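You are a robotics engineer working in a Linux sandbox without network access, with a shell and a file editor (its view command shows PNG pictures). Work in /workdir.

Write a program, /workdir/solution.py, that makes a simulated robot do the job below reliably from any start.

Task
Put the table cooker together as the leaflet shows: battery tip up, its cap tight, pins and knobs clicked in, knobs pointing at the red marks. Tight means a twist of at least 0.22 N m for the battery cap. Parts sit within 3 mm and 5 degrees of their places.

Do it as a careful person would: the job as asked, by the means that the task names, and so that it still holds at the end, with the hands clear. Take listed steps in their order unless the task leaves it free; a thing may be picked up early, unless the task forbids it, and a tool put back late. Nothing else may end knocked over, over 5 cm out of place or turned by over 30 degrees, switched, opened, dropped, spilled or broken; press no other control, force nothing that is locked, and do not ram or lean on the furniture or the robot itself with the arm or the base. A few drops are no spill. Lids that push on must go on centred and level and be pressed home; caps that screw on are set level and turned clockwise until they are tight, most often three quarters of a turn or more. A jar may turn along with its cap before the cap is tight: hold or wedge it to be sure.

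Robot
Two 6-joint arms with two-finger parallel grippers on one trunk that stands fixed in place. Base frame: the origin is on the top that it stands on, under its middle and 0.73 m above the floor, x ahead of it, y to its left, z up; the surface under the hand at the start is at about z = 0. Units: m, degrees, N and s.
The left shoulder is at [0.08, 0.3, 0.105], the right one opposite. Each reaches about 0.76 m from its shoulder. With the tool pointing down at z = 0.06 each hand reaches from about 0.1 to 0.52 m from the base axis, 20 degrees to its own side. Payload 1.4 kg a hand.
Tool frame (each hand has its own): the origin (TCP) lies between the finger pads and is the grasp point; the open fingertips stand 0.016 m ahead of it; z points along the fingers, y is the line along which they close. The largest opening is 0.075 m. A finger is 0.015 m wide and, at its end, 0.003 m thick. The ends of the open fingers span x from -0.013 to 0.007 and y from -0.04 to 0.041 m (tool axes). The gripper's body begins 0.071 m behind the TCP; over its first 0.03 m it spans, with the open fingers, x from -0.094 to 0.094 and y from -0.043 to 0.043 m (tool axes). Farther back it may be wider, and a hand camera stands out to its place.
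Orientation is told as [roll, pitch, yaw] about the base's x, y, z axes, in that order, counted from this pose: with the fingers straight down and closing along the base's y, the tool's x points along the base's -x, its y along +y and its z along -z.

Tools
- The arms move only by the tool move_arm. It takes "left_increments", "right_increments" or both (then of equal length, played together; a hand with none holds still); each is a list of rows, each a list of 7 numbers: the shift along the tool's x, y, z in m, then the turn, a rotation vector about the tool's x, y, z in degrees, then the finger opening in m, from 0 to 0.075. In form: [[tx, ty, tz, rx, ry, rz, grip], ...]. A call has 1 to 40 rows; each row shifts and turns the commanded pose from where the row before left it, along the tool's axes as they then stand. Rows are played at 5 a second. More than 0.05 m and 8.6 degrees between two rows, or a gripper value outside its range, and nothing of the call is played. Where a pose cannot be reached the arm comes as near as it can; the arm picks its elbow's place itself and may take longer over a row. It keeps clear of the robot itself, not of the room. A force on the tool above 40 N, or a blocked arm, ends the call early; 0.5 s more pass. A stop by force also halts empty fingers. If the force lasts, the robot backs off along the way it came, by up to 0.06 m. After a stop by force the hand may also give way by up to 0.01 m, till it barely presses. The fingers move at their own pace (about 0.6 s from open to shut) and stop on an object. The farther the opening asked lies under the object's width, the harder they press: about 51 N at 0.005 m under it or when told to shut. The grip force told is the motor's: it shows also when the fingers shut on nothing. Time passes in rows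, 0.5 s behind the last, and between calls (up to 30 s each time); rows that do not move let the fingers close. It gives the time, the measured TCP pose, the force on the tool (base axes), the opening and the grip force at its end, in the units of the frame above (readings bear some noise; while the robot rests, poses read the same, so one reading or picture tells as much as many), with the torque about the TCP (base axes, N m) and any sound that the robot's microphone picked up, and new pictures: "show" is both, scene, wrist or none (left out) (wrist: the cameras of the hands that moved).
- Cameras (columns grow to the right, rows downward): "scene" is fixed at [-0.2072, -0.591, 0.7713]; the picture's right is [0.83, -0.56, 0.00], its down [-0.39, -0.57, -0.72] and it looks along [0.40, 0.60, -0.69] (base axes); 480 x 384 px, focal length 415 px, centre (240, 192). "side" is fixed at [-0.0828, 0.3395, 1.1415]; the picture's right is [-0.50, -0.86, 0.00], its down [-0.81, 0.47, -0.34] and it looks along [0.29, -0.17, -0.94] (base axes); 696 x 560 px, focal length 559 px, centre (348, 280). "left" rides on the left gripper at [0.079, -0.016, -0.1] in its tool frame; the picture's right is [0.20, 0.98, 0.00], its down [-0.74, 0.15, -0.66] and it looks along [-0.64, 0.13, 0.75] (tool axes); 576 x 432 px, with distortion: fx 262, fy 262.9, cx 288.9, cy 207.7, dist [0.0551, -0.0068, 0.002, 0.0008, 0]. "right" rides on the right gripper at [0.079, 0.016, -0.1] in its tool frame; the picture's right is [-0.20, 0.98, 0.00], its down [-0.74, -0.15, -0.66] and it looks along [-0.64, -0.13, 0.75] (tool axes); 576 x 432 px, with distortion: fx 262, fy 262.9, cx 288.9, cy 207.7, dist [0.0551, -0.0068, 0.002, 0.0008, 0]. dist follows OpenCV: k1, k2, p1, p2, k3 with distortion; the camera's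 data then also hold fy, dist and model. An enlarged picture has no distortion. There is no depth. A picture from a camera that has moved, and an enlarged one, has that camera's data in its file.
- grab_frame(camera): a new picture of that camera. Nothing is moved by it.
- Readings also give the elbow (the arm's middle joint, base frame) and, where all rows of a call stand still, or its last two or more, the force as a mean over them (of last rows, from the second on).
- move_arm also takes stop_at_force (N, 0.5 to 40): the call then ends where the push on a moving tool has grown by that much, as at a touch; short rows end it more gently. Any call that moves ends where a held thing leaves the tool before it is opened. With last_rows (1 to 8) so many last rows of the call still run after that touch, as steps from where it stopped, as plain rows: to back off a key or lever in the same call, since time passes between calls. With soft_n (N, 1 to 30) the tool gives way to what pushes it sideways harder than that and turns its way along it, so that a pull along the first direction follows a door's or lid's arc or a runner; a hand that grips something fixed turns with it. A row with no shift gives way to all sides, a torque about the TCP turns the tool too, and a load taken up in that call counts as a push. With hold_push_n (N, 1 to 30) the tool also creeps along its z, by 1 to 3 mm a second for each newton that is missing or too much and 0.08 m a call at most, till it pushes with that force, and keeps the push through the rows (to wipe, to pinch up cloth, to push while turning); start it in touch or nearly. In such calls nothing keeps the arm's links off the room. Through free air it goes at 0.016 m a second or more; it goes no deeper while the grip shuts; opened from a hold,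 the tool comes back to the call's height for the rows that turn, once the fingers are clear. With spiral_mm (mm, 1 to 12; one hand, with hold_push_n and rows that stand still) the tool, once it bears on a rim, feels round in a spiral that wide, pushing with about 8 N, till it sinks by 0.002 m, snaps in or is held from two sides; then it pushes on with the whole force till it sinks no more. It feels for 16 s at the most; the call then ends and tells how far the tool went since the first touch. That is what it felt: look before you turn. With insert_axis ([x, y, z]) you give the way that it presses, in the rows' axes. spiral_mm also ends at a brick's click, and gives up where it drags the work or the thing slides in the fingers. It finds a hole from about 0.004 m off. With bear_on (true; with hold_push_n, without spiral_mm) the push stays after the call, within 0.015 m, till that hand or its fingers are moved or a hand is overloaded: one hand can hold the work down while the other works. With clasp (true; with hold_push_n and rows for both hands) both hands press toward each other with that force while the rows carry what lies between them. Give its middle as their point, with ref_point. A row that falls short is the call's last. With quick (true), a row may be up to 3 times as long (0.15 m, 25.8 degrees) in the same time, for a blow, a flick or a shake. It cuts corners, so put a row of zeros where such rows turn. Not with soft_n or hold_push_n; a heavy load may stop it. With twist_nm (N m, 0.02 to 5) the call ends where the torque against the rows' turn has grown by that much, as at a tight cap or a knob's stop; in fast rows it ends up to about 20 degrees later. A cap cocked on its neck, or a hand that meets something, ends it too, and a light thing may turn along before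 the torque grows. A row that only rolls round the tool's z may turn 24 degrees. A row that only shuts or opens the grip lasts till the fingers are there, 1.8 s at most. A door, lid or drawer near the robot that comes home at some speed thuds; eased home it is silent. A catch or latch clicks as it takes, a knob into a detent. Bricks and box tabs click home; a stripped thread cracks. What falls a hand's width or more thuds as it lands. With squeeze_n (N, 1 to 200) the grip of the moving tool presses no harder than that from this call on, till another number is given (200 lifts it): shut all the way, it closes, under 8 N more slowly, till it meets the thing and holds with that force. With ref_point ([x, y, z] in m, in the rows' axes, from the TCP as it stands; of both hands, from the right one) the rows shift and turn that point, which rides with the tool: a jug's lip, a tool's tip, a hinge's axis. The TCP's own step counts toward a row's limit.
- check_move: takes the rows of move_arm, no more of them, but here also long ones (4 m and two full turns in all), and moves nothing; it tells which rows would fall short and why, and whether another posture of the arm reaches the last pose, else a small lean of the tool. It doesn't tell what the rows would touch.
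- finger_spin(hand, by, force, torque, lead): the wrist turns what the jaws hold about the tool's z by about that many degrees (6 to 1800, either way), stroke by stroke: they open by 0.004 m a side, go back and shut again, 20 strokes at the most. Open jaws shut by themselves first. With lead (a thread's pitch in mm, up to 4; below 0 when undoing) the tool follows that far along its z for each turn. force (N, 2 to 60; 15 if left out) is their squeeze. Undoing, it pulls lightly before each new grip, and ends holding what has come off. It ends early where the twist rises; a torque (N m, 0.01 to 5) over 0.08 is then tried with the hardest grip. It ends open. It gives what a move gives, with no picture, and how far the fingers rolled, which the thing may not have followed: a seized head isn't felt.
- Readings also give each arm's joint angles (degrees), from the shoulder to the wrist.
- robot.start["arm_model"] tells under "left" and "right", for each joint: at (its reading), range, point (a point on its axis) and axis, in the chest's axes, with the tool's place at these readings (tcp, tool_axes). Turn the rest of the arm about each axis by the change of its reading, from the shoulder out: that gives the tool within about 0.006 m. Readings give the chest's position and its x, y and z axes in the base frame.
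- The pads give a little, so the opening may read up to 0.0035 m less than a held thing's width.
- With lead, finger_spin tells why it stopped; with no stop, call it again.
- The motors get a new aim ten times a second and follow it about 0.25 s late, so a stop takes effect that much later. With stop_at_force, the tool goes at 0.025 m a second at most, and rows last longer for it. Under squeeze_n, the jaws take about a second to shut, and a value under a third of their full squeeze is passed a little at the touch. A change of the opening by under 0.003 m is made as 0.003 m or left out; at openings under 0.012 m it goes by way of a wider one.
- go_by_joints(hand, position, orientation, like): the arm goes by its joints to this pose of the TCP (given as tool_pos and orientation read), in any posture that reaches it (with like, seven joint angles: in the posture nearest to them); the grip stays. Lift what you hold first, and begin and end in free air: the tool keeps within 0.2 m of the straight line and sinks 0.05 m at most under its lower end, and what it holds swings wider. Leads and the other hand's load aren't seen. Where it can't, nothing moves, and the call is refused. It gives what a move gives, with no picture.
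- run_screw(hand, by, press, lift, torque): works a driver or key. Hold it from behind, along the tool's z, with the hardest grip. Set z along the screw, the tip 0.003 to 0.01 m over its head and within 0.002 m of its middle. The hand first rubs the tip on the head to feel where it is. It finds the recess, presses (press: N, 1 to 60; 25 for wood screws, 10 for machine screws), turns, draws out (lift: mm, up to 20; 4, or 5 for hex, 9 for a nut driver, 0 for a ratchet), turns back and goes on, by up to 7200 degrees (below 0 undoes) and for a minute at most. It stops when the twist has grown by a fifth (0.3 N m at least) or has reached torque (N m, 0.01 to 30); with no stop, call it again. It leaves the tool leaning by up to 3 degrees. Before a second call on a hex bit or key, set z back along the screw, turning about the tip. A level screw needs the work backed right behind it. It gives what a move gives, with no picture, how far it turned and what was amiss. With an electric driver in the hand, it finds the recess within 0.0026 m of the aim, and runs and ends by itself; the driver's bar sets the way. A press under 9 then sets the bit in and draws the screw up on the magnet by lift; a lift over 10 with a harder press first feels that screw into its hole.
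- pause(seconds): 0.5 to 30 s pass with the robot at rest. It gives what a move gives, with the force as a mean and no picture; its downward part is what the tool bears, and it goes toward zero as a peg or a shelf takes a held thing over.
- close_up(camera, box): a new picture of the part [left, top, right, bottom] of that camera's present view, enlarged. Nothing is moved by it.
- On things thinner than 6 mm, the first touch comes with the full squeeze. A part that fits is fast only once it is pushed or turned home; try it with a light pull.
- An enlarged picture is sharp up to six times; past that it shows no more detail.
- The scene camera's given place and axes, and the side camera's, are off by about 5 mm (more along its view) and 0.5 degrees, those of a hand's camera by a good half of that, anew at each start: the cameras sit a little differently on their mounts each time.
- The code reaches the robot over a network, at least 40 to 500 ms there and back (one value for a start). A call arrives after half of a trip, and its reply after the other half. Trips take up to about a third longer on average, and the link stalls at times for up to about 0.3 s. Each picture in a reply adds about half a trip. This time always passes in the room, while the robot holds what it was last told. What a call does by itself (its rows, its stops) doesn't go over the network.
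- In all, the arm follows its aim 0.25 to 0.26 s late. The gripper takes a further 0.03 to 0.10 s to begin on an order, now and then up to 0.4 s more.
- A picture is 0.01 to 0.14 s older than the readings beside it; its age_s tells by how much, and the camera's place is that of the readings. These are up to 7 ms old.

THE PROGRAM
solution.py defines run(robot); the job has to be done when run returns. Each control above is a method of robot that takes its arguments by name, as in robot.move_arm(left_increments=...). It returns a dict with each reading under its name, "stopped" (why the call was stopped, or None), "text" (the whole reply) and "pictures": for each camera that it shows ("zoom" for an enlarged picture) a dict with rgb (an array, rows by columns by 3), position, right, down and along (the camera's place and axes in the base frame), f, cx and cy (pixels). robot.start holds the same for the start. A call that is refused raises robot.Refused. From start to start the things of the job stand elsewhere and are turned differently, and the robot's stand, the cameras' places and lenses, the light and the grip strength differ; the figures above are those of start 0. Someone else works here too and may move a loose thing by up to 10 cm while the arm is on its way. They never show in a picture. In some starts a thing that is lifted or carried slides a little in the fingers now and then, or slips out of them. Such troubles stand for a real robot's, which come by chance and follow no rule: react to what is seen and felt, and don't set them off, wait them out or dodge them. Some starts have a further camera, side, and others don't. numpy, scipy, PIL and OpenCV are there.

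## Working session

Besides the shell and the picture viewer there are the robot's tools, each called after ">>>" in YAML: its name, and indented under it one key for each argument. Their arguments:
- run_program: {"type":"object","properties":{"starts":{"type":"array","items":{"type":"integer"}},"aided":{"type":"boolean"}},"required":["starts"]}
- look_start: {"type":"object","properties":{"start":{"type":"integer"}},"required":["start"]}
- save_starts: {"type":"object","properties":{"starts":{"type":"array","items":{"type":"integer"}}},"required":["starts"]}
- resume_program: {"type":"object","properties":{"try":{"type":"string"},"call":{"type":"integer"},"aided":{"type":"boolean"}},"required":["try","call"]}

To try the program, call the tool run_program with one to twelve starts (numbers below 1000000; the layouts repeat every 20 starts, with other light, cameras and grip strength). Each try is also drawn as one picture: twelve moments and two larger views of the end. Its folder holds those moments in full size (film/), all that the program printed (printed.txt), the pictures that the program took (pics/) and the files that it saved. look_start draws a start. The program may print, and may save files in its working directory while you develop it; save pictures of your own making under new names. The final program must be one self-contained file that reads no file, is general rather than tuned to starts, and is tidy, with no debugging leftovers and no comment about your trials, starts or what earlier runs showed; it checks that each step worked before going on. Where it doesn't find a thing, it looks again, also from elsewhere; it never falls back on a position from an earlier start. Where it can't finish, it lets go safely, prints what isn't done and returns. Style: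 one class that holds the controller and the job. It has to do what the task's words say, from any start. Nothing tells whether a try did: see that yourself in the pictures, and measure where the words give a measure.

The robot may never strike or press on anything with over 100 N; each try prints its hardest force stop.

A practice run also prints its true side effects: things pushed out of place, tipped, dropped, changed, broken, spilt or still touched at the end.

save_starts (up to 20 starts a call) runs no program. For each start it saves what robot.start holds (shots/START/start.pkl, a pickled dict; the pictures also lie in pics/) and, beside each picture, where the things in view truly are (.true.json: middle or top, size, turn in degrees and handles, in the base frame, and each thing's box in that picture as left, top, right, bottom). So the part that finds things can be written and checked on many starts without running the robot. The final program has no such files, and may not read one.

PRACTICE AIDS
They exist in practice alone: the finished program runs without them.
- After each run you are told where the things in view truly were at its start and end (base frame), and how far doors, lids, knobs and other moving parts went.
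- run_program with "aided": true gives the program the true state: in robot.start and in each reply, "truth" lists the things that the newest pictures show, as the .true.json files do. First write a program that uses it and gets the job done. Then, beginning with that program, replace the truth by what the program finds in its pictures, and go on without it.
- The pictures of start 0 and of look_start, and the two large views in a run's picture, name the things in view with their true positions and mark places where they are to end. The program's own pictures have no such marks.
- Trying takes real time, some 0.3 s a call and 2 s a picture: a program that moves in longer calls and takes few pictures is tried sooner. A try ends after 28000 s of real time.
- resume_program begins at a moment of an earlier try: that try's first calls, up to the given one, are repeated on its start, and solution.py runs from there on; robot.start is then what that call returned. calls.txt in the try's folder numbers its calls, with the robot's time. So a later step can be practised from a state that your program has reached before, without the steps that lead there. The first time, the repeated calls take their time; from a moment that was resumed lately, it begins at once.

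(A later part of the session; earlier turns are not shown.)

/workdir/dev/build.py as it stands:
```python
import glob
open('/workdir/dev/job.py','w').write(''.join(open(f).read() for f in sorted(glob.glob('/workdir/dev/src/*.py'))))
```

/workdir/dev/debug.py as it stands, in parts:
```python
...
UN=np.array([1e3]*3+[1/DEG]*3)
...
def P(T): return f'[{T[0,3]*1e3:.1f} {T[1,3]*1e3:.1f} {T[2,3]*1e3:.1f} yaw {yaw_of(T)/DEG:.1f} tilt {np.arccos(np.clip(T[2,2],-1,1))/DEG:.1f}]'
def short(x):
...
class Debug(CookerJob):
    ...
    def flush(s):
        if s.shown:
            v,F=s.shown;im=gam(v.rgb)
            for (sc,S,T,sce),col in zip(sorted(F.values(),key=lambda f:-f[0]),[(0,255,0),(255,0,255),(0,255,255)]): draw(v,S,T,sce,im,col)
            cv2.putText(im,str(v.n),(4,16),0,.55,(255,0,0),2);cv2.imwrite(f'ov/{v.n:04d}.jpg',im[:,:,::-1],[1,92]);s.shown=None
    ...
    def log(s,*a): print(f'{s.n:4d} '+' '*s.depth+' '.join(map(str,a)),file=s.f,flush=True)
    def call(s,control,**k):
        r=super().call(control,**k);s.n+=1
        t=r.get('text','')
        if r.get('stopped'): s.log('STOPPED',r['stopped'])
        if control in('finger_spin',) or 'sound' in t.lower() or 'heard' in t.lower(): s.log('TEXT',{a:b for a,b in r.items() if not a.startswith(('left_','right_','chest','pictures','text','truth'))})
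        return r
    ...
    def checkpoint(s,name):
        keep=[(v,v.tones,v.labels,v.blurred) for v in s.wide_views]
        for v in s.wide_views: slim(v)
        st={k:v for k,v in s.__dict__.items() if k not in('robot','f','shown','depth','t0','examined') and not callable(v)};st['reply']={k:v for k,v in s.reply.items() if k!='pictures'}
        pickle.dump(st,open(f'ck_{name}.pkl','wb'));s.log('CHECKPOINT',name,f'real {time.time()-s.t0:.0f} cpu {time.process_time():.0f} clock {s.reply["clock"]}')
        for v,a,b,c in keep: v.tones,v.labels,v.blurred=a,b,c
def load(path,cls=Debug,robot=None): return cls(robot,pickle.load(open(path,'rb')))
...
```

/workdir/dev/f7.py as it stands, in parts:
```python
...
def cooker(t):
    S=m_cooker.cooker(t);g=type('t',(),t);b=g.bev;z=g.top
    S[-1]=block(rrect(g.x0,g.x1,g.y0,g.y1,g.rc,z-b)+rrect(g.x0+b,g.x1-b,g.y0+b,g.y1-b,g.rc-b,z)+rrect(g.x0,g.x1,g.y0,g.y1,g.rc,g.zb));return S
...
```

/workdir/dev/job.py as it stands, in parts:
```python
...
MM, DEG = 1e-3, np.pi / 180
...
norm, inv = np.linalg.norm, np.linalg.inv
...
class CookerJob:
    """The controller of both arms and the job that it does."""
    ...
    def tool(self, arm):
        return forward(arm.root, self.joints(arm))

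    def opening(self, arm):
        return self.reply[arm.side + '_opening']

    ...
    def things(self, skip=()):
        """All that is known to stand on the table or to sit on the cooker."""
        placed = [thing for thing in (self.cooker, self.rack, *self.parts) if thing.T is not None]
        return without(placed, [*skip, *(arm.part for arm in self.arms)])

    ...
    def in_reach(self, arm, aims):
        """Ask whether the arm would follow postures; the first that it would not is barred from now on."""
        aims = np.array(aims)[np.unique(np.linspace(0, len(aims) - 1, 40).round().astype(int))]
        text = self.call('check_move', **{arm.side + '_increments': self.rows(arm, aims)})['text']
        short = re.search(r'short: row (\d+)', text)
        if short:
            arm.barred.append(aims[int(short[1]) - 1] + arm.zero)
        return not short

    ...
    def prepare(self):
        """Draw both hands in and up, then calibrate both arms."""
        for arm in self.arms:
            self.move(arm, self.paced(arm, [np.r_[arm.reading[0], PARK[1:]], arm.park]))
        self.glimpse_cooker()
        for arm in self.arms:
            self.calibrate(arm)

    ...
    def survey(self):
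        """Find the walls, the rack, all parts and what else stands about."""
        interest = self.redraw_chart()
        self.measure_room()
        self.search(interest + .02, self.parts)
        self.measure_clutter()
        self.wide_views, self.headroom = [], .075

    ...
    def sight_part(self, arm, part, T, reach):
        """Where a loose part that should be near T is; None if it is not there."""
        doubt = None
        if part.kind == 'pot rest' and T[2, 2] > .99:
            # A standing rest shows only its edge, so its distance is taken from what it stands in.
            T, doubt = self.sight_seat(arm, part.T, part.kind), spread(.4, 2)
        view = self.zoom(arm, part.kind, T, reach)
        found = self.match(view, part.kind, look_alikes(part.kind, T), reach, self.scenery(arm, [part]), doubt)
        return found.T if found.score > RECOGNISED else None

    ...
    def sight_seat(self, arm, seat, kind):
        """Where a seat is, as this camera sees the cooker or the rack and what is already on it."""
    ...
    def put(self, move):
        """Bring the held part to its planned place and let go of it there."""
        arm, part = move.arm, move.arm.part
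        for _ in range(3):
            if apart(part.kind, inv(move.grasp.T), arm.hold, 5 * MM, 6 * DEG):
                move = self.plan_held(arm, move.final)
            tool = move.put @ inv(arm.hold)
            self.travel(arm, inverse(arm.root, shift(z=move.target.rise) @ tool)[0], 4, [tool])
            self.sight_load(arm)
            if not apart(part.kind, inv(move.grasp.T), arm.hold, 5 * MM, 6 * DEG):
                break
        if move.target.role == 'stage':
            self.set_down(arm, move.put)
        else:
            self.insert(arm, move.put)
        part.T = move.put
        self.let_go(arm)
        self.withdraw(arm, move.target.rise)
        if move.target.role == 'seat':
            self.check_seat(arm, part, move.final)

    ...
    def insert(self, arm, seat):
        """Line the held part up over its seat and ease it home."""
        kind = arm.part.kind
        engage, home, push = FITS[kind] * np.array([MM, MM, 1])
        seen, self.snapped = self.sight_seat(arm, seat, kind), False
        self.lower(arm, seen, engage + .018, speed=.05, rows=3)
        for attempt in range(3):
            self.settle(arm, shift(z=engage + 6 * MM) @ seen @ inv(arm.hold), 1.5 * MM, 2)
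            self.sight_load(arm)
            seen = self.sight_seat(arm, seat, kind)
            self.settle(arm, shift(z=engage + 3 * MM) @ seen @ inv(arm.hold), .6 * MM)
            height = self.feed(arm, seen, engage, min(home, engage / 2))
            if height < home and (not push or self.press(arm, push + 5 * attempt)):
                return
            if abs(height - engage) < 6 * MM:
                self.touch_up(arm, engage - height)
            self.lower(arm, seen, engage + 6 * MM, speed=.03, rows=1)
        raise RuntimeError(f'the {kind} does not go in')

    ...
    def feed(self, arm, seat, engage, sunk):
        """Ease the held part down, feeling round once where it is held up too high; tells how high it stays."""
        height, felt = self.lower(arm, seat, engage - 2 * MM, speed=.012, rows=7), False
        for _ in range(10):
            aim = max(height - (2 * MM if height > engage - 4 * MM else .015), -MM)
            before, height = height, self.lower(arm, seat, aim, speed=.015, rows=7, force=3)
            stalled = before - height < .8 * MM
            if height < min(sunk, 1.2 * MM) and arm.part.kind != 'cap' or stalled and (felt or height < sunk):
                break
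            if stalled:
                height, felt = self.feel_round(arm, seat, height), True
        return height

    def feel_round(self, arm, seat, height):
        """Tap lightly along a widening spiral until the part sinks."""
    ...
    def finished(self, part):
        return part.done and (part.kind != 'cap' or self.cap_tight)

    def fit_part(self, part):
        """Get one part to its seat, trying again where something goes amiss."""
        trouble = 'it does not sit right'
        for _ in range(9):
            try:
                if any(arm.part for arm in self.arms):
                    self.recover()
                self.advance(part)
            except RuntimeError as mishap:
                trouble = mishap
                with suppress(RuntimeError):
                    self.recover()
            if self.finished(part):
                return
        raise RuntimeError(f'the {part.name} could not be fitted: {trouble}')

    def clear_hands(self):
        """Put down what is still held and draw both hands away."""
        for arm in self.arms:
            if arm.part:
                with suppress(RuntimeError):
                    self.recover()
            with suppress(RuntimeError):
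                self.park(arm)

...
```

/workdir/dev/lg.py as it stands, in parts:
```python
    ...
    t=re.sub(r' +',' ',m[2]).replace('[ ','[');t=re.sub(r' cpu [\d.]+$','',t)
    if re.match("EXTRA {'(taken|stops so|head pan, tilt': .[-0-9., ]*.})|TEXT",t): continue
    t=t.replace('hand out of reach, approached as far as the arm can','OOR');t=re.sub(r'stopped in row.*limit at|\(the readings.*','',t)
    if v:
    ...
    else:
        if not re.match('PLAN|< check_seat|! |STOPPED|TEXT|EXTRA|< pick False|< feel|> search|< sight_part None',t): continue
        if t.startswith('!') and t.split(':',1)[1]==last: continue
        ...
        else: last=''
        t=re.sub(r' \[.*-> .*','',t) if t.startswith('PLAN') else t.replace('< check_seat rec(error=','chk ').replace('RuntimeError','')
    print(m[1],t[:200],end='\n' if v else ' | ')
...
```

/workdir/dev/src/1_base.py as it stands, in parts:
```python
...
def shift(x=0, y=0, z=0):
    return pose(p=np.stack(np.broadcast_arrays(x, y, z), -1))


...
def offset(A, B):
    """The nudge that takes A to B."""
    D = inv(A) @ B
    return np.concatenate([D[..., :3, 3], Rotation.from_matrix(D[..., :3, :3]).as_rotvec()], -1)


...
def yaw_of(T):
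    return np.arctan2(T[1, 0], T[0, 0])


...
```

```bash
cd /workdir/dev; cat > dev_run.py <<'EOF'
from debug import *
import glob,json
class Quit(Exception): pass
class D(Debug):
    FITS=False
    TRACE=('fit_part','pick','put','approach','sight_part','sight_seat','insert','feed','feel_round','press','tighten','check_seat','set_down','search','recover','advance','touch_up','clear_hands')
    def solve_calibration(s,seen):
        r=super().solve_calibration(seen);s.log('CAL',P(s.cooker.T),'rms',np.sqrt((r*r).mean()).round(2),'max',abs(r).max().round(1))
    def match(s,view,kind,guesses,*a,**k):
        f=super().match(view,kind,guesses,*a,**k);who=sys._getframe(1).f_code.co_name
        if who=='check_seat': s.log(f'SEATED {kind} v{view.n} score {f.score:.2f}',(offset(guesses[0],f.T)*UN).round(1))
        elif s.clutter is not None: s.log(f'match {kind} v{view.n} merit {f.merit:.2f} score {f.score:.2f}')
        return f
    def traced(s,name,f):
        return super().traced(name,f) if name not in('pick','put','approach','tighten') else (lambda *m:super(D,s).traced(name,lambda:f(*m))())
    def plan(s,part,*a):
        t=time.process_time();m=super().plan(part,*a)
        s.log('PLAN',m.source.part.name,s.daring or '', f"{m.arm.side} final={m.final} c{m.cost:.1f} t{np.arccos(-m.grasp.T[2,2])/DEG*np.sign(-m.grasp.T[2,0]):.0f} {P(m.take)} -> {P(m.put)}",f'cpu {time.process_time()-t:.0f}');return m
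    def plan_held(s,*a):
        m=super().plan_held(*a);s.log('PLAN held',f'final={m.final} c{m.cost:.1f} {P(m.put)}');return m
    def plan_turning(s,*a):
        m=super().plan_turning(*a);s.log('PLAN turn',f'{m.arm.side} stroke {m.stroke/DEG:.0f} t{np.arccos(-m.grasp.T[2,2])/DEG*np.sign(-m.grasp.T[2,0]):.0f}');return m
    def sweep(s,arm,tools,*a,**k):
        T=s.tool(arm);r=super().sweep(arm,tools,*a,**k)
        if k: s.log('STROKE',r,f'turned {-yaw_of(s.tool(arm)@inv(T))/DEG:.1f}','T',s.reply[arm.side+'_torque'],'F',s.reply[arm.side+'_contact_force'],'q',arm.reading/DEG)
        return r
    def realign(s,arm):
        q=arm.reading;super().realign(arm);d=abs(arm.reading-q).max()/DEG
        if d>1.5: s.log('REALIGN',(arm.reading-q)/DEG)
    def settle(s,arm,target,*a):
        n=s.n;e=super().settle(arm,target,*a);s.log(f'settle x{s.n-n}',(e*UN).round(1),'sag',arm.sag/DEG);return e
    def lower(s,arm,place,h,**k):
        r=super().lower(arm,place,h,**k);s.log(f'lower {h*1e3:.1f} -> {r*1e3:.1f}',(offset(place,s.tool(arm)@arm.hold)*UN).round(1),'F',s.reply[arm.side+'_contact_force']);return r
    def sight_load(s,arm):
        h=arm.hold;r=super().sight_load(arm);G=inv(arm.grasp.T)
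        s.log('load change',(offset(h,arm.hold)*UN).round(1),'vs plan (tool)',((arm.hold-G)[:3,3]*1e3).round(1),'opening',round(s.opening(arm)*1e3,1));return r
    def set_grip(s,arm,o):
        super().set_grip(arm,o);s.log('grip',round(o*1e3,1),round(s.opening(arm)*1e3,1),s.reply[arm.side+'_gripper_force'])
    def relax(s,arm):
        if sys._getframe(1).f_code.co_name=='press': s.log('pressed F',s.reply[arm.side+'_contact_force'],'lead',(arm.aim-arm.reading)/DEG)
        super().relax(arm)
    def call(s,control,**k):
        if time.time()-s.t0>s.limit: raise Quit('real time limit')
        try: r=CookerJob.call(s,control,**k)
        except RuntimeError as e: s.log('STOPPED refused',e);raise
        s.n+=1
        if r.get('stopped'): s.log('STOPPED',r['stopped'])
        extra={a:b for a,b in r.items() if not a.startswith(('left_','right_','chest','pictures','text','truth','clock','stopped','left j','right j','taken','stops so','head pan')) and 'times;' not in a}
        if extra and control!='check_move': s.log('EXTRA',extra)
        if control=='check_move' and 'short' in r['text']: s.log('CHECKMOVE',r['text'][:250].replace('\n',' '))
        return r
def run(robot):
    cfg=json.load(open('/workdir/dev/cfg.json'));start=int(os.getcwd().split('start')[1].split('_')[0]);cfg={**cfg,**cfg.get(str(start),{})};D.limit=cfg.get('limit',1e9)
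    if cfg.get('from'):
        j=load(glob.glob(f'/workdir/runs/{cfg["from"][0]}*start{start}')[0]+f'/ck_{cfg["from"][1]}.pkl',D,robot);j.reply=dict(j.reply,**robot.start)
    else: j=D(robot)
    try:
        if not cfg.get('from'): j.prepare();j.survey();j.checkpoint('survey')
        for p in j.things(): j.log('FOUND',short(p))
        for e in cfg.get('exp',[]):
            import exper;getattr(exper,e)(j)
        for i in cfg.get('only',range(19)):
            try:
                if not j.finished(j.parts[i]): j.fit_part(j.parts[i]);j.checkpoint(f'{i:02d}')
            except RuntimeError as e:
                print(e)
                if not cfg.get('go_on'): break
        j.clear_hands()
    except Exception: j.log(traceback.format_exc());print(traceback.format_exc()[-200:])
    print('not done:',[i for i,p in enumerate(j.parts) if not j.finished(p) and i in cfg.get('only',range(19))],f'real {time.time()-j.t0:.0f}');j.flush()
EOF
python - <<'EOF'
s=open('lg.py').read()
s=s.replace("'PLAN|< check_seat|! |","'PLAN|SEATED|STROKE|TRIAL|! |").replace("t.replace('< check_seat rec(error=','chk ')","re.sub(r'SEATED \\D+(v\\d+) score',r'chk \\1',t)")
open('lg.py','w').write(s)
EOF
cat > exper.py <<'EOF'
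from debug import *
def trials(j,plan):
    normal=j.insert
    def insert(arm,seat):
        kind=arm.part.kind;engage=FITS[kind][0]*MM;seen=j.sight_seat(arm,seat,kind);j.lower(arm,seen,engage+.018,speed=.05,rows=3);lo=CookerJob.lower
        for n,(dx,dy) in enumerate(plan):
            j.settle(arm,shift(z=engage+6*MM)@seen@inv(arm.hold),1.5*MM,1)
            j.sight_load(arm);seen=j.sight_seat(arm,seat,kind)
            place=shift(dx*MM,dy*MM)@seen;at=lambda:((j.tool(arm)@arm.hold-seen)[:3,3]*1e3).round(1)
            j.settle(arm,shift(z=engage+3*MM)@place@inv(arm.hold),.6*MM,2);a=at()
            h=lo(j,arm,place,engage-2*MM,speed=.012,rows=7);b=at();h=lo(j,arm,place,h-2*MM,speed=.015,rows=7,force=3);c=at();d=''
            t,cl,n0=time.time(),j.reply['clock'],j.n
            if h>engage-1.5*MM: j.feel_round(arm,place,h);d=f'{at()} calls {j.n-n0}'
            j.log('TRIAL',kind,dx,dy,a,b,c,d,f'real {time.time()-t:.0f} sim {j.reply["clock"]-cl:.0f}' if d else '')
        j.insert=normal;normal(arm,seat)
    j.insert=insert
def seek(j): trials(j,((2.5,1),(-1,2.7),(-2,-2),(1,-2)))
EOF
python build.py; python - <<'EOF'
import json
cfg={"limit":1700,"go_on":1,
"61":{"only":[13,14,15,17]},
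"62":{"exp":["seek"],"only":[15,13,14]},
"63":{"exp":["seek"],"only":[1,13,14,2]},
"64":{"exp":["seek"],"only":[13,14,18]},
"66":{"only":[13,14,0,8,9]},
"69":{"only":[13,14,3,4,5,6,7]}}
json.dump(cfg,open('cfg.json','w'))
EOF
cat /workdir/solution.py; python -c "import dev_run"
```

```text
import sys;sys.path.insert(0,'/workdir/dev')
from dev_run import run
```

>>> run_program:
  starts: [61,62,63,64,66,69]

```text
start 61: the program ran to its end; ended at 988 s after 467 calls; force stops 0; side effects: none; picture: runs/019_start61/film.png
truly, at the start (base frame, m): table cooker middle [0.266, 0.21, 0.044], turned -92.0 degrees; drip pan middle [0.164, -0.033, 0.009], turned -86.0 degrees; burner head middle [0.241, 0.495, 0.01], turned -163.0 degrees; inner flame crown middle [0.389, -0.142, 0.011], turned 165.0 degrees; brass flame ring middle [0.185, 0.61, 0.006], turned -105.0 degrees; flame ring cover middle [0.342, 0.564, 0.006], turned -47.0 degrees; crown cover middle [0.446, -0.279, 0.007], turned -109.0 degrees; wind guard middle [0.38, -0.034, 0.011], turned -93.0 degrees; pot rest middle [0.333, 0.405, 0.032], turned -90.0 degrees; pot rest middle [0.295, 0.405, 0.032], turned -90.0 degrees; pot rest middle [0.257, 0.405, 0.032], turned -90.0 degrees; pot rest middle [0.219, 0.406, 0.032], turned -90.0 degrees; battery middle [0.493, -0.212, 0.031], turned 4.0 degrees; knob collar middle [-0.014, -0.162, 0.004], turned 131.0 degrees; knob collar middle [0.275, -0.276, 0.004], turned -8.0 degrees; spark plug middle [0.022, 0.543, 0.006], turned -145.0 degrees
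truly, at the end (base frame, m): table cooker middle [0.266, 0.21, 0.044], turned -92.0 degrees; drip pan middle [0.164, -0.033, 0.009], turned -86.0 degrees; burner head middle [0.241, 0.495, 0.01], turned -163.0 degrees; inner flame crown middle [0.389, -0.142, 0.011], turned 165.0 degrees; brass flame ring middle [0.185, 0.61, 0.006], turned -105.0 degrees; flame ring cover middle [0.342, 0.564, 0.006], turned -47.0 degrees; crown cover middle [0.446, -0.279, 0.007], turned -109.0 degrees; wind guard middle [0.38, -0.034, 0.011], turned -93.0 degrees; pot rest middle [0.333, 0.405, 0.032], turned -90.0 degrees; pot rest middle [0.295, 0.405, 0.032], turned -90.0 degrees; pot rest middle [0.257, 0.405, 0.032], turned -90.0 degrees; pot rest middle [0.219, 0.406, 0.032], turned -90.0 degrees; battery middle [0.317, 0.113, 0.044], turned 34.0 degrees; knob collar middle [-0.014, -0.162, 0.004], turned 131.0 degrees; knob collar middle [0.247, 0.115, 0.06], turned 110.0 degrees; spark plug middle [0.022, 0.543, 0.006], turned -145.0 degrees
the black knob could not be fitted: the left arm was held up: out of reach
not done: [17] real 1261

start 62: the program ran to its end; ended at 1549 s after 673 calls; force stops 0; side effects: none; picture: runs/019_start62/film.png
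truly, at the start (base frame, m): table cooker middle [0.336, 0.315, 0.044], turned -90.0 degrees; drip pan middle [0.153, 0.065, 0.009], turned 91.0 degrees; burner head middle [0.164, 0.585, 0.01], turned -53.0 degrees; inner flame crown middle [0.178, -0.212, 0.011], turned 147.0 degrees; brass flame ring middle [0.302, 0.687, 0.006], turned 112.0 degrees; flame ring cover middle [0.433, 0.644, 0.006], turned 99.0 degrees; crown cover middle [0.58, -0.164, 0.007], turned -138.0 degrees; wind guard middle [0.559, 0.062, 0.011], turned 165.0 degrees; pot rest middle [0.464, 0.515, 0.032], turned -90.0 degrees; pot rest middle [0.426, 0.516, 0.032], turned -90.0 degrees; pot rest middle [0.388, 0.516, 0.032], turned -90.0 degrees; pot rest middle [0.35, 0.516, 0.032], turned -90.0 degrees; battery middle [0.474, -0.078, 0.031], turned 123.0 degrees; knob collar middle [0.414, 0.059, 0.004], turned 110.0 degrees; knob collar middle [0.141, -0.128, 0.004], turned 126.0 degrees; flame sensor middle [0.166, 0.68, 0.006], turned -173.0 degrees
truly, at the end (base frame, m): table cooker middle [0.336, 0.315, 0.044], turned -90.0 degrees; drip pan middle [0.153, 0.065, 0.009], turned 91.0 degrees; burner head middle [0.164, 0.585, 0.01], turned -53.0 degrees; brass flame ring middle [0.302, 0.687, 0.006], turned 112.0 degrees; flame ring cover middle [0.433, 0.644, 0.006], turned 99.0 degrees; crown cover middle [0.58, -0.164, 0.007], turned -138.0 degrees; wind guard middle [0.559, 0.062, 0.011], turned 165.0 degrees; pot rest middle [0.464, 0.515, 0.032], turned -90.0 degrees; pot rest middle [0.426, 0.516, 0.032], turned -90.0 degrees; pot rest middle [0.388, 0.516, 0.032], turned -90.0 degrees; pot rest middle [0.35, 0.516, 0.032], turned -90.0 degrees; battery middle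 [0.391, 0.219, 0.045], turned 49.0 degrees; knob collar middle [0.414, 0.059, 0.004], turned 110.0 degrees; knob collar middle [0.32, 0.22, 0.06], turned 105.0 degrees; flame sensor middle [0.166, 0.68, 0.006], turned -173.0 degrees; battery cap middle [0.291, 0.095, 0.009], turned -13.0 degrees
"/workdir/dev/dev_run.py", line 43, in call
    if time.time()-s.t0>s.limit: raise Quit('real time limit')
                                 ^^^^^^^^^^^^^^^^^^^^^^^^^^^^^
dev_run.Quit: real time limit

not done: [13, 14] real 1705

start 63: the program ran to its end; ended at 1200 s after 515 calls; force stops 0; side effects: ck spark is still touched; picture: runs/019_start63/film.png
truly, at the start (base frame, m): table cooker middle [0.298, 0.128, 0.044], turned -86.0 degrees; drip pan middle [0.283, -0.125, 0.009], turned -90.0 degrees; burner head middle [0.231, 0.508, 0.01], turned 12.0 degrees; inner flame crown middle [0.495, -0.252, 0.011], turned 33.0 degrees; brass flame ring middle [0.334, 0.463, 0.006], turned -117.0 degrees; flame ring cover middle [0.181, 0.362, 0.006], turned 130.0 degrees; crown cover middle [0.161, -0.277, 0.007], turned 14.0 degrees; wind guard middle [0.492, -0.119, 0.011], turned -94.0 degrees; pot rest middle [0.466, 0.352, 0.032], turned -89.0 degrees; pot rest middle [0.428, 0.351, 0.032], turned -89.0 degrees; pot rest middle [0.39, 0.35, 0.032], turned -89.0 degrees; pot rest middle [0.352, 0.349, 0.032], turned -89.0 degrees; battery middle [0.463, -0.323, 0.031], turned -53.0 degrees; knob collar middle [0.151, -0.065, 0.004], turned 161.0 degrees; knob collar middle [0.055, -0.149, 0.004], turned -41.0 degrees; spark plug middle [0.562, 0.518, 0.006], turned -152.0 degrees
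truly, at the end (base frame, m): table cooker middle [0.302, 0.133, 0.044], turned -84.0 degrees; drip pan middle [0.283, -0.125, 0.009], turned -90.0 degrees; burner head middle [0.231, 0.508, 0.01], turned 12.0 degrees; inner flame crown middle [0.495, -0.252, 0.011], turned 33.0 degrees; brass flame ring middle [0.334, 0.463, 0.006], turned -117.0 degrees; crown cover middle [0.161, -0.277, 0.007], turned 14.0 degrees; wind guard middle [0.492, -0.119, 0.011], turned -94.0 degrees; pot rest middle [0.466, 0.352, 0.032], turned -89.0 degrees; pot rest middle [0.428, 0.351, 0.032], turned -89.0 degrees; pot rest middle [0.39, 0.35, 0.032], turned -89.0 degrees; pot rest middle [0.352, 0.349, 0.032], turned -89.0 degrees; battery middle [0.366, 0.044, 0.044], turned -7.0 degrees; knob collar middle [0.151, -0.065, 0.004], turned 161.0 degrees; knob collar middle [0.055, -0.149, 0.004], turned -41.0 degrees; spark plug middle [0.1, 0.062, 0.005], turned 29.0 degrees; flame sensor middle [0.258, 0.196, 0.081], turned 117.0 degrees
"/workdir/dev/dev_run.py", line 43, in call
    if time.time()-s.t0>s.limit: raise Quit('real time limit')
                                 ^^^^^^^^^^^^^^^^^^^^^^^^^^^^^
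dev_run.Quit: real time limit

not done: [2] real 1703

start 64: the program ran to its end; ended at 933 s after 417 calls; force stops 0; side effects: none; picture: runs/019_start64/film.png
truly, at the start (base frame, m): table cooker middle [0.371, 0.319, 0.044], turned -93.0 degrees; drip pan middle [0.291, 0.08, 0.009], turned -89.0 degrees; burner head middle [0.188, 0.549, 0.01], turned -144.0 degrees; inner flame crown middle [0.168, 0.068, 0.011], turned 135.0 degrees; brass flame ring middle [0.22, 0.694, 0.006], turned 3.0 degrees; flame ring cover middle [0.399, 0.698, 0.006], turned -49.0 degrees; crown cover middle [0.323, -0.15, 0.007], turned 73.0 degrees; wind guard middle [0.479, 0.075, 0.011], turned -99.0 degrees; pot rest middle [0.468, 0.522, 0.032], turned -99.0 degrees; pot rest middle [0.431, 0.528, 0.032], turned -99.0 degrees; pot rest middle [0.393, 0.534, 0.032], turned -99.0 degrees; pot rest middle [0.356, 0.54, 0.032], turned -99.0 degrees; battery middle [0.431, -0.116, 0.031], turned -107.0 degrees; knob collar middle [0.583, -0.109, 0.004], turned -144.0 degrees; knob collar middle [0.124, -0.077, 0.004], turned -158.0 degrees; spark plug middle [0.462, 0.622, 0.006], turned 37.0 degrees
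truly, at the end (base frame, m): table cooker middle [0.372, 0.32, 0.044], turned -92.0 degrees; drip pan middle [0.291, 0.08, 0.009], turned -89.0 degrees; burner head middle [0.188, 0.549, 0.01], turned -144.0 degrees; inner flame crown middle [0.168, 0.068, 0.011], turned 135.0 degrees; brass flame ring middle [0.22, 0.694, 0.006], turned 3.0 degrees; flame ring cover middle [0.399, 0.698, 0.006], turned -49.0 degrees; crown cover middle [0.323, -0.15, 0.007], turned 73.0 degrees; wind guard middle [0.479, 0.075, 0.011], turned -99.0 degrees; pot rest middle [0.468, 0.522, 0.032], turned -99.0 degrees; pot rest middle [0.431, 0.528, 0.032], turned -99.0 degrees; pot rest middle [0.393, 0.534, 0.032], turned -99.0 degrees; pot rest middle [0.356, 0.54, 0.032], turned -99.0 degrees; battery middle [0.422, 0.222, 0.044], turned 10.0 degrees; knob collar middle [0.583, -0.109, 0.004], turned -144.0 degrees; knob collar middle [0.124, -0.077, 0.004], turned -158.0 degrees; spark plug middle [0.462, 0.622, 0.006], turned 37.0 degrees
not done: [] real 1164

start 66: the program ran to its end; ended at 1448 s after 637 calls; force stops 0; side effects: none; picture: runs/019_start66/film.png
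truly, at the start (base frame, m): table cooker middle [0.317, 0.323, 0.044], turned -94.0 degrees; drip pan middle [0.283, 0.075, 0.009], turned -90.0 degrees; burner head middle [0.423, 0.625, 0.01], turned -95.0 degrees; inner flame crown middle [0.501, -0.09, 0.011], turned -112.0 degrees; brass flame ring middle [0.204, 0.638, 0.006], turned 54.0 degrees; flame ring cover middle [0.544, 0.694, 0.006], turned -152.0 degrees; crown cover middle [0.615, -0.162, 0.007], turned 158.0 degrees; wind guard middle [0.568, 0.04, 0.011], turned -147.0 degrees; pot rest middle [0.367, 0.521, 0.032], turned -90.0 degrees; pot rest middle [0.329, 0.521, 0.032], turned -90.0 degrees; pot rest middle [0.291, 0.521, 0.032], turned -90.0 degrees; pot rest middle [0.253, 0.521, 0.032], turned -90.0 degrees; battery middle [0.44, -0.153, 0.031], turned -157.0 degrees; knob collar middle [0.23, -0.125, 0.004], turned 5.0 degrees; knob collar middle [0.096, 0.021, 0.004], turned -74.0 degrees; spark plug middle [0.468, 0.284, 0.006], turned 129.0 degrees
truly, at the end (base frame, m): table cooker middle [0.309, 0.318, 0.044], turned -97.0 degrees; drip pan middle [0.283, 0.075, 0.009], turned -90.0 degrees; burner head middle [0.423, 0.625, 0.01], turned -95.0 degrees; inner flame crown middle [0.501, -0.09, 0.011], turned -112.0 degrees; brass flame ring middle [0.204, 0.638, 0.006], turned 54.0 degrees; flame ring cover middle [0.544, 0.694, 0.006], turned -152.0 degrees; crown cover middle [0.615, -0.162, 0.007], turned 158.0 degrees; wind guard middle [0.568, 0.04, 0.011], turned -147.0 degrees; pot rest middle [0.367, 0.521, 0.032], turned -90.0 degrees; pot rest middle [0.329, 0.521, 0.032], turned -90.0 degrees; pot rest middle [0.291, 0.521, 0.032], turned -90.0 degrees; pot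 rest middle [0.253, 0.521, 0.032], turned -90.0 degrees; battery middle [0.352, 0.217, 0.044], turned -75.0 degrees; knob collar middle [0.23, -0.125, 0.004], turned 5.0 degrees; knob collar middle [0.096, 0.021, 0.004], turned -74.0 degrees; spark plug middle [0.468, 0.284, 0.006], turned 129.0 degrees
/workdir/dev/job.py:964: RuntimeWarning: Mean of empty slice.
  far = cells[0, np.argmax(np.cumsum(paper[row + 2:, :column + 1].mean(0) - .75)), 1]
  ret = um.true_divide(
"/workdir/dev/dev_run.py", line 43, in call
    if time.time()-s.t0>s.limit: raise Quit('real time limit')
                                 ^^^^^^^^^^^^^^^^^^^^^^^^^^^^^
dev_run.Quit: real time limit

not done: [0, 8, 9, 14] real 1704

start 69: the program ran to its end; ended at 1258 s after 577 calls; force stops 0; side effects: ck head is still touched; picture: runs/019_start69/film.png
truly, at the start (base frame, m): table cooker middle [0.314, 0.135, 0.044], turned -92.0 degrees; drip pan middle [0.246, -0.122, 0.009], turned 172.0 degrees; burner head middle [0.175, 0.35, 0.01], turned 33.0 degrees; inner flame crown middle [0.083, -0.166, 0.011], turned 103.0 degrees; brass flame ring middle [0.353, 0.494, 0.006], turned 179.0 degrees; flame ring cover middle [0.494, 0.497, 0.006], turned -171.0 degrees; crown cover middle [0.115, -0.404, 0.007], turned -143.0 degrees; wind guard middle [0.546, -0.138, 0.011], turned 164.0 degrees; pot rest middle [0.462, 0.379, 0.032], turned -82.0 degrees; pot rest middle [0.425, 0.374, 0.032], turned -82.0 degrees; pot rest middle [0.387, 0.369, 0.032], turned -82.0 degrees; pot rest middle [0.349, 0.363, 0.032], turned -82.0 degrees; battery middle [0.345, -0.323, 0.031], turned 69.0 degrees; knob collar middle [0.554, -0.379, 0.004], turned -100.0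 degrees; knob collar middle [0.224, -0.377, 0.004], turned -35.0 degrees; spark plug middle [0.482, 0.028, 0.006], turned 75.0 degrees
truly, at the end (base frame, m): table cooker middle [0.307, 0.135, 0.044], turned -94.0 degrees; drip pan middle [0.246, -0.122, 0.009], turned 172.0 degrees; burner head middle [0.299, 0.178, 0.091], turned 29.0 degrees; inner flame crown middle [0.083, -0.166, 0.011], turned 103.0 degrees; brass flame ring middle [0.353, 0.494, 0.006], turned 179.0 degrees; flame ring cover middle [0.494, 0.497, 0.006], turned -171.0 degrees; crown cover middle [0.115, -0.404, 0.007], turned -143.0 degrees; wind guard middle [0.546, -0.138, 0.011], turned 164.0 degrees; pot rest middle [0.462, 0.379, 0.032], turned -82.0 degrees; pot rest middle [0.425, 0.374, 0.032], turned -82.0 degrees; pot rest middle [0.387, 0.369, 0.032], turned -82.0 degrees; pot rest middle [0.349, 0.363, 0.032], turned -82.0 degrees; battery middle [0.356, 0.036, 0.044], turned 104.0 degrees; knob collar middle [0.554, -0.379, 0.004], turned -100.0 degrees; knob collar middle [0.224, -0.377, 0.004], turned -35.0 degrees; spark plug middle [0.482, 0.028, 0.006], turned 75.0 degrees
the cap could not be fitted: it does not sit right
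"/workdir/dev/dev_run.py", line 43, in call
    if time.time()-s.t0>s.limit: raise Quit('real time limit')
                                 ^^^^^^^^^^^^^^^^^^^^^^^^^^^^^
dev_run.Quit: real time limit

not done: [3, 4, 5, 6, 7, 14] real 1703
```

```bash
cd /workdir/dev; for s in 61 62 63; do echo == $s; python lg.py "019_start$s"; done
```

```text
== 61
68 > search arr(200, 304) list19  | 145 PLAN battery right final=True c2.2 t30 | 178 < feel_round 0.04918 | 195 chk v195 0.57 [-2.1 -1.5 -0.3 -2. 1.1 0. ] | 195 PLAN cap right final=True c1.1 t20 | 227 chk v227 0.72 [0.1 0.2 2.7 -0.4 0.4 0. ] | 227 PLAN cap left final=True c0.0 t0 | 255 < feel_round 0.003452 | 261 chk v261 0.71 [2.2 -2. 2.4 1. 2.2 0. ] | 261 PLAN cap left final=True c0.0 t0 | 287 < feel_round 0.002292 | 293 chk v293 0.73 [0.5 0.1 2.1 0. 1.1 0. ] | 293 PLAN turn left stroke 90 t10 | 304 STROKE True turned 89.3 T [0.33, 0.07, 0.12] F [-4.8, 3.0, -0.5] q [-37.08 11.04 100.53 64.86 10.43 59.6 ] | 312 STOPPED stopped in row 21 (left hand): the torque grew by the amount asked; the commanded pose is now the measured one | 312 STROKE False turned 47.0 T [0.1, -0.11, -0.05] F [-0.2, -0.5, 0.2] q [-36.09 10.86 100.55 59.94 4.41 18.59] | 320 STOPPED stopped in row 26 (left hand): the torque grew by the amount asked; the commanded pose is now the measured one | 320 STROKE False turned 61.1 T [0.08, -0.23, -0.08] F [-1.5, 0.3, -0.2] q [-36.58 11.57 100.11 61.33 6.57 31.67] | 327 STOPPED stopped in row 25 (left hand): the torque grew by the amount asked; the commanded pose is now the measured one | 327 STROKE False turned 57.3 T [0.11, -0.31, -0.11] F [-0.3, 0.0, 0.1] q [-36.31 11.03 100.32 60.88 6.26 28.32] | 334 STOPPED stopped in row 25 (left hand): the torque grew by the amount asked; the commanded pose is now the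 measured one | 334 STROKE False turned 55.3 T [0.15, -0.25, -0.12] F [-0.7, 0.5, -0.3] q [-36.17 11.25 100.65 60.47 6.02 26.3 ] | 342 STOPPED stopped in row 25 (left hand): the torque grew by the amount asked; the commanded pose is now the measured one | 342 STROKE False turned 57.0 T [0.09, -0.16, -0.09] F [-0.2, -0.2, 0.1] q [-36.15 11.16 100.69 60.56 6.6 28.3 ] | 349 STOPPED stopped in row 31 (left hand): the torque grew by the amount asked; the commanded pose is now the measured one | 349 STROKE False turned 69.1 T [-0.03, -0.04, -0.08] F [0.0, 0.2, 0.4] q [-36.65 11.41 100.36 62.06 8.07 40. ] | 356 STOPPED stopped in row 30 (left hand): the torque grew by the amount asked; the commanded pose is now the measured one | 356 STROKE False turned 66.8 T [0.01, 0.03, -0.06] F [0.8, 0.8, -0.8] q [-36.65 11.44 100.5 61.56 7.49 37.3 ] | 363 STROKE True turned 88.9 T [0.31, 0.23, 0.1] F [-0.7, 0.6, 0.7] q [-36.77 11.18 100.67 64.43 10.96 58.82] | 371 STROKE True turned 89.1 T [0.28, 0.17, 0.12] F [-2.4, 0.9, 0.3] q [-37.11 11.21 101.03 63.96 10.46 58.66] | 379 STOPPED stopped in row 24 (left hand): the torque grew by the amount asked; the commanded pose is now the measured one | 379 STROKE False turned 53.3 T [-0.04, 0.31, 0.01] F [0.3, 0.5, -0.2] q [-36.02 11.14 101.25 59.35 6.3 23.84] | 387 STOPPED stopped in row 5 (left hand): the torque grew by the amount asked; the commanded pose is now the measured one | 387 STROKE False turned 3.2 T [0.29, 0.08, -0.24] F [1.3, 0.3, 0.7] q [-34.15 11.28 101.35 58.74 -1.9 -22.68] | 392 chk v392 0.79 [0. 0.1 -2.4 -0.1 -1.2 0. ] | 392 PLAN collar right final=True c2.1 t-20 | 422 chk v422 0.81 [0.7 -0. -1.4 -1.3 1.1 0. ] | 422 PLAN black knob right final=False c2.9 t0 | 424 ! approach: ('the right arm cannot get there') | 426 PLAN black knob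 right final=False c1.3 t-20 | 428 ! approach: ('the right arm cannot get there') | 430 PLAN black knob right final=False c2.0 t-10 | 432 ! approach: ('the right arm cannot get there') | 433 PLAN black knob right final=False c3.9 t-30 | 435 ! approach: ('the right arm cannot get there') | 436 PLAN black knob left final=False c6.5 t38 | 440 ! approach: ('the left arm cannot get there') | 440 PLAN black knob right final=False c4.9 t-20 | 442 ! approach: ('the right arm cannot get there') | 442 PLAN black knob left final=False c7.0 t38 | 447 EXTRA {'left OOR': "row 12 (row 12: the arm would meet the robot's body; short by 0.013 m and 2.0 degrees)"} | 448 EXTRA {'left OOR': "row 1 (row 1: the arm would meet the robot's body; short by 0.007 m and 0.0 degrees)"} | 448 ! approach: ('the left arm was held up: out of reach') | 450 PLAN black knob left final=False c7.7 t38 | 452 ! approach: ('the left arm cannot get there') | 454 PLAN black knob left final=False c9.0 t38 | 460 EXTRA {'left OOR': "row 4 (row 4: the arm would meet the robot's body; short by 0.017 m and 2.0 degrees)"} | 462 EXTRA {'left OOR': "row 2 (row 2: the arm would meet the robot's body; short by 0.01 m and 1.0 degrees)"} | 462 ! approach: ('the left arm was held up: out of reach') | 463 EXTRA {'left OOR': "row 2 (row 2: the arm would meet the robot's body; short by 0.005 m and 1.0 degrees)"} | 464 EXTRA {'left OOR': "row 1 (row 1: the arm would meet the robot's body; short by 0.015 m and 2.0 degrees)"} | 464 ! fit_part: ('the black knob could not be fitted: the left arm was held up: out of reach') | 
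== 62
69 > search arr(200, 304) list19  | 216 PLAN collar left final=True c1.5 t0 | 246 < feel_round 0.0009079 | 246 TRIAL collar 2.5 1 [1.8 1.3 6.9] [3.4 0.7 4.2] [3.7 0.8 3.9] [0.8 1. 0.9] calls 3 real 26 sim 18 | 252 TRIAL collar -1 2.7 [-0.7 2.5 8.1] [-1.6 3.2 4. ] [-1.6 2.9 3.3]  | 262 < feel_round 0.00417 | 262 TRIAL collar -2 -2 [-2.7 -1.7 8. ] [-2.7 -2.9 4. ] [-2.5 -2.3 3.5] [-0.7 -2.5 4.2] calls 3 real 40 sim 17 | 270 < feel_round 0.001641 | 270 TRIAL collar 1 -2 [0.9 -2. 8.3] [1.2 -2.2 4.1] [1.2 -2.1 3.8] [0.3 -1.4 1.6] calls 1 real 9 sim 6 | 285 chk v285 0.81 [0.4 0.7 -0.9 0.3 -0.5 0. ] | 285 PLAN battery left final=True c3.3 t30 | 289 < pick False | 289 > search arr(200, 304) (battery)  | 298 PLAN battery left final=True c2.3 t30 | 327 < feel_round 0.04576 | 336 chk v336 0.66 [0.7 1.1 -2.7 0.6 0.5 -0. ] | 336 PLAN battery left final=True c1.4 t20 | 346 ! pick: ('the fingers have missed the part') | 349 PLAN battery left final=True c1.5 t10 | 358 ! pick: ('the fingers have missed the part') | 361 PLAN battery left final=True c2.4 t30 | 371 ! pick: ('the fingers have missed the part') | 374 PLAN battery left final=True c3.0 t-10 | 386 STOPPED stopped in row 6 (left hand): the held thing left the tool; the commanded pose is now the measured one | 386 ! pick: ('the left arm was held up: stopped in row 6 (left hand): the held thing left the tool; the commanded pose is now the measured one') | 389 > search arr(200, 304) (battery)  | 551 ! advance: ('the battery is nowhere to be seen') | 553 > search arr(200, 304) (battery)  | 673 ! search: Quit('real time limit') | 
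== 63
69 > search arr(200, 304) list19  | 122 PLAN copper pin left final=True c2.0 t-50 | 147 TRIAL copper pin 2.5 1 [1.4 1.8 11.2] [2.6 0.9 7.6] [2.7 0.7 7. ]  | 153 TRIAL copper pin -1 2.7 [-1.1 2.4 12.4] [-1.7 1.9 7. ] [-1.3 2.1 6.4]  | 159 TRIAL copper pin -2 -2 [-2. -1.5 12.6] [-1.8 -2.7 7.2] [-2.4 -2.1 6.5]  | 166 TRIAL copper pin 1 -2 [1.2 -1.5 12.5] [0.3 -1.8 7.3] [0.2 -3.3 6.2]  | 179 EXTRA {'heard': 'snap'} | 185 chk v185 0.83 [1.4 -0.7 -0. -1.2 -2.5 -0. ] | 185 PLAN battery right final=True c1.3 t20 | 218 chk v218 0.71 [-1.1 -0.1 -2.2 -0.3 1.3 0. ] | 218 PLAN cap right final=True c0.6 t-10 | 250 chk v250 0.76 [2.4 0.7 -2.1 0.8 -1. -0. ] | 250 PLAN cap left final=True c0.2 t10 | 280 < feel_round 0.002617 | 286 chk v286 0.77 [0.5 -0. 2. 0.4 -0.2 -0. ] | 286 PLAN turn left stroke 90 t10 | 296 STROKE True turned 89.3 T [0.25, -0.04, 0.15] F [-4.9, 4.1, -0.6] q [-43.61 29.13 75.46 66.95 5.79 43.62] | 304 STROKE True turned 89.2 T [0.18, -0.27, 0.1] F [-4.9, 2.6, -0.1] q [-43.66 29.11 75.45 66.99 5.36 43.57] | 311 STROKE True turned 88.8 T [0.24, 0.07, 0.14] F [-2.5, 1.6, 0.3] q [-43.53 28.96 76.04 66.52 5.62 43.4 ] | 318 STROKE True turned 89.1 T [0.23, 0.0, 0.11] F [-5.7, 5.1, -0.1] q [-43.48 28.77 76.33 66.24 5.86 43.61] | 325 STROKE True turned 89.0 T [0.21, -0.19, 0.15] F [-5.1, 3.4, 0.3] q [-43.57 28.97 76.42 66.15 5.5 43.56] | 332 STROKE True turned 89.0 T [0.26, -0.07, 0.15] F [-6.9, 5.7, 0.0] q [-43.65 29.1 76.13 66.51 5.42 43.51] | 339 STROKE True turned 88.9 T [0.06, -0.54, 0.14] F [-3.3, 2.2, 0.7] q [-43.8 29.28 75.88 66.67 4.77 43.38] | 346 STROKE True turned 89.0 T [0.11, -0.46, 0.15] F [-0.3, -1.3, 1.5] q [-43.71 29.38 76.05 66.41 5.09 43.66] | 354 STOPPED stopped in row 11 (left hand): the torque grew by the amount asked; the commanded pose is now the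 measured one | 354 STROKE False turned 20.2 T [0.56, 0.17, 0.02] F [0.7, -1.6, 1.2] q [-41.66 29.3 76.12 64.66 -5.82 -22.7 ] | 362 STOPPED stopped in row 5 (left hand): the torque grew by the amount asked; the commanded pose is now the measured one | 362 STROKE False turned 2.1 T [-0.12, 0.05, -0.08] F [0.8, 0.8, -0.2] q [-40.64 29.28 75.99 66.21 -7.61 -40.01] | 367 chk v367 0.78 [0. 0. -2.8 -1.3 -0.1 0. ] | 367 PLAN cap left final=True c0.2 t10 | 399 chk v399 0.79 [0.6 0.2 -3.2 0.4 -0.5 -0. ] | 399 PLAN cap left final=True c0.2 t10 | 432 chk v432 0.80 [0.7 -0.2 -3.2 0.6 -0.2 0. ] | 432 PLAN cap left final=True c0.2 t10 | 448 PLAN held final=True c0.4 [360.7 37.5 62.0 yaw 3.6 tilt 0.0] | 468 chk v468 0.78 [0.1 0. -2.6 -0.8 1.1 -0. ] | 468 PLAN turn left stroke 90 t10 | 479 STOPPED stopped in row 17 (left hand): the torque grew by the amount asked; the commanded pose is now the measured one | 479 STROKE False turned 35.5 T [0.42, 0.1, 0.01] F [-0.3, -0.8, 0.5] q [-40.61 29.32 76.54 63.21 -2.99 -6.59] | 487 STOPPED stopped in row 4 (left hand): the torque grew by the amount asked; the commanded pose is now the measured one | 487 STROKE False turned 1.7 T [0.43, 0.23, -0.06] F [0.5, -0.8, 1.0] q [-39.47 29.3 76.39 65.76 -7.75 -38.95] | 492 chk v492 0.79 [0.1 -0.2 -2.7 -0.8 0.9 -0. ] | 492 PLAN white pin left final=False c2.8 t120 | 515 ! set_down: Quit('real time limit') | 
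```

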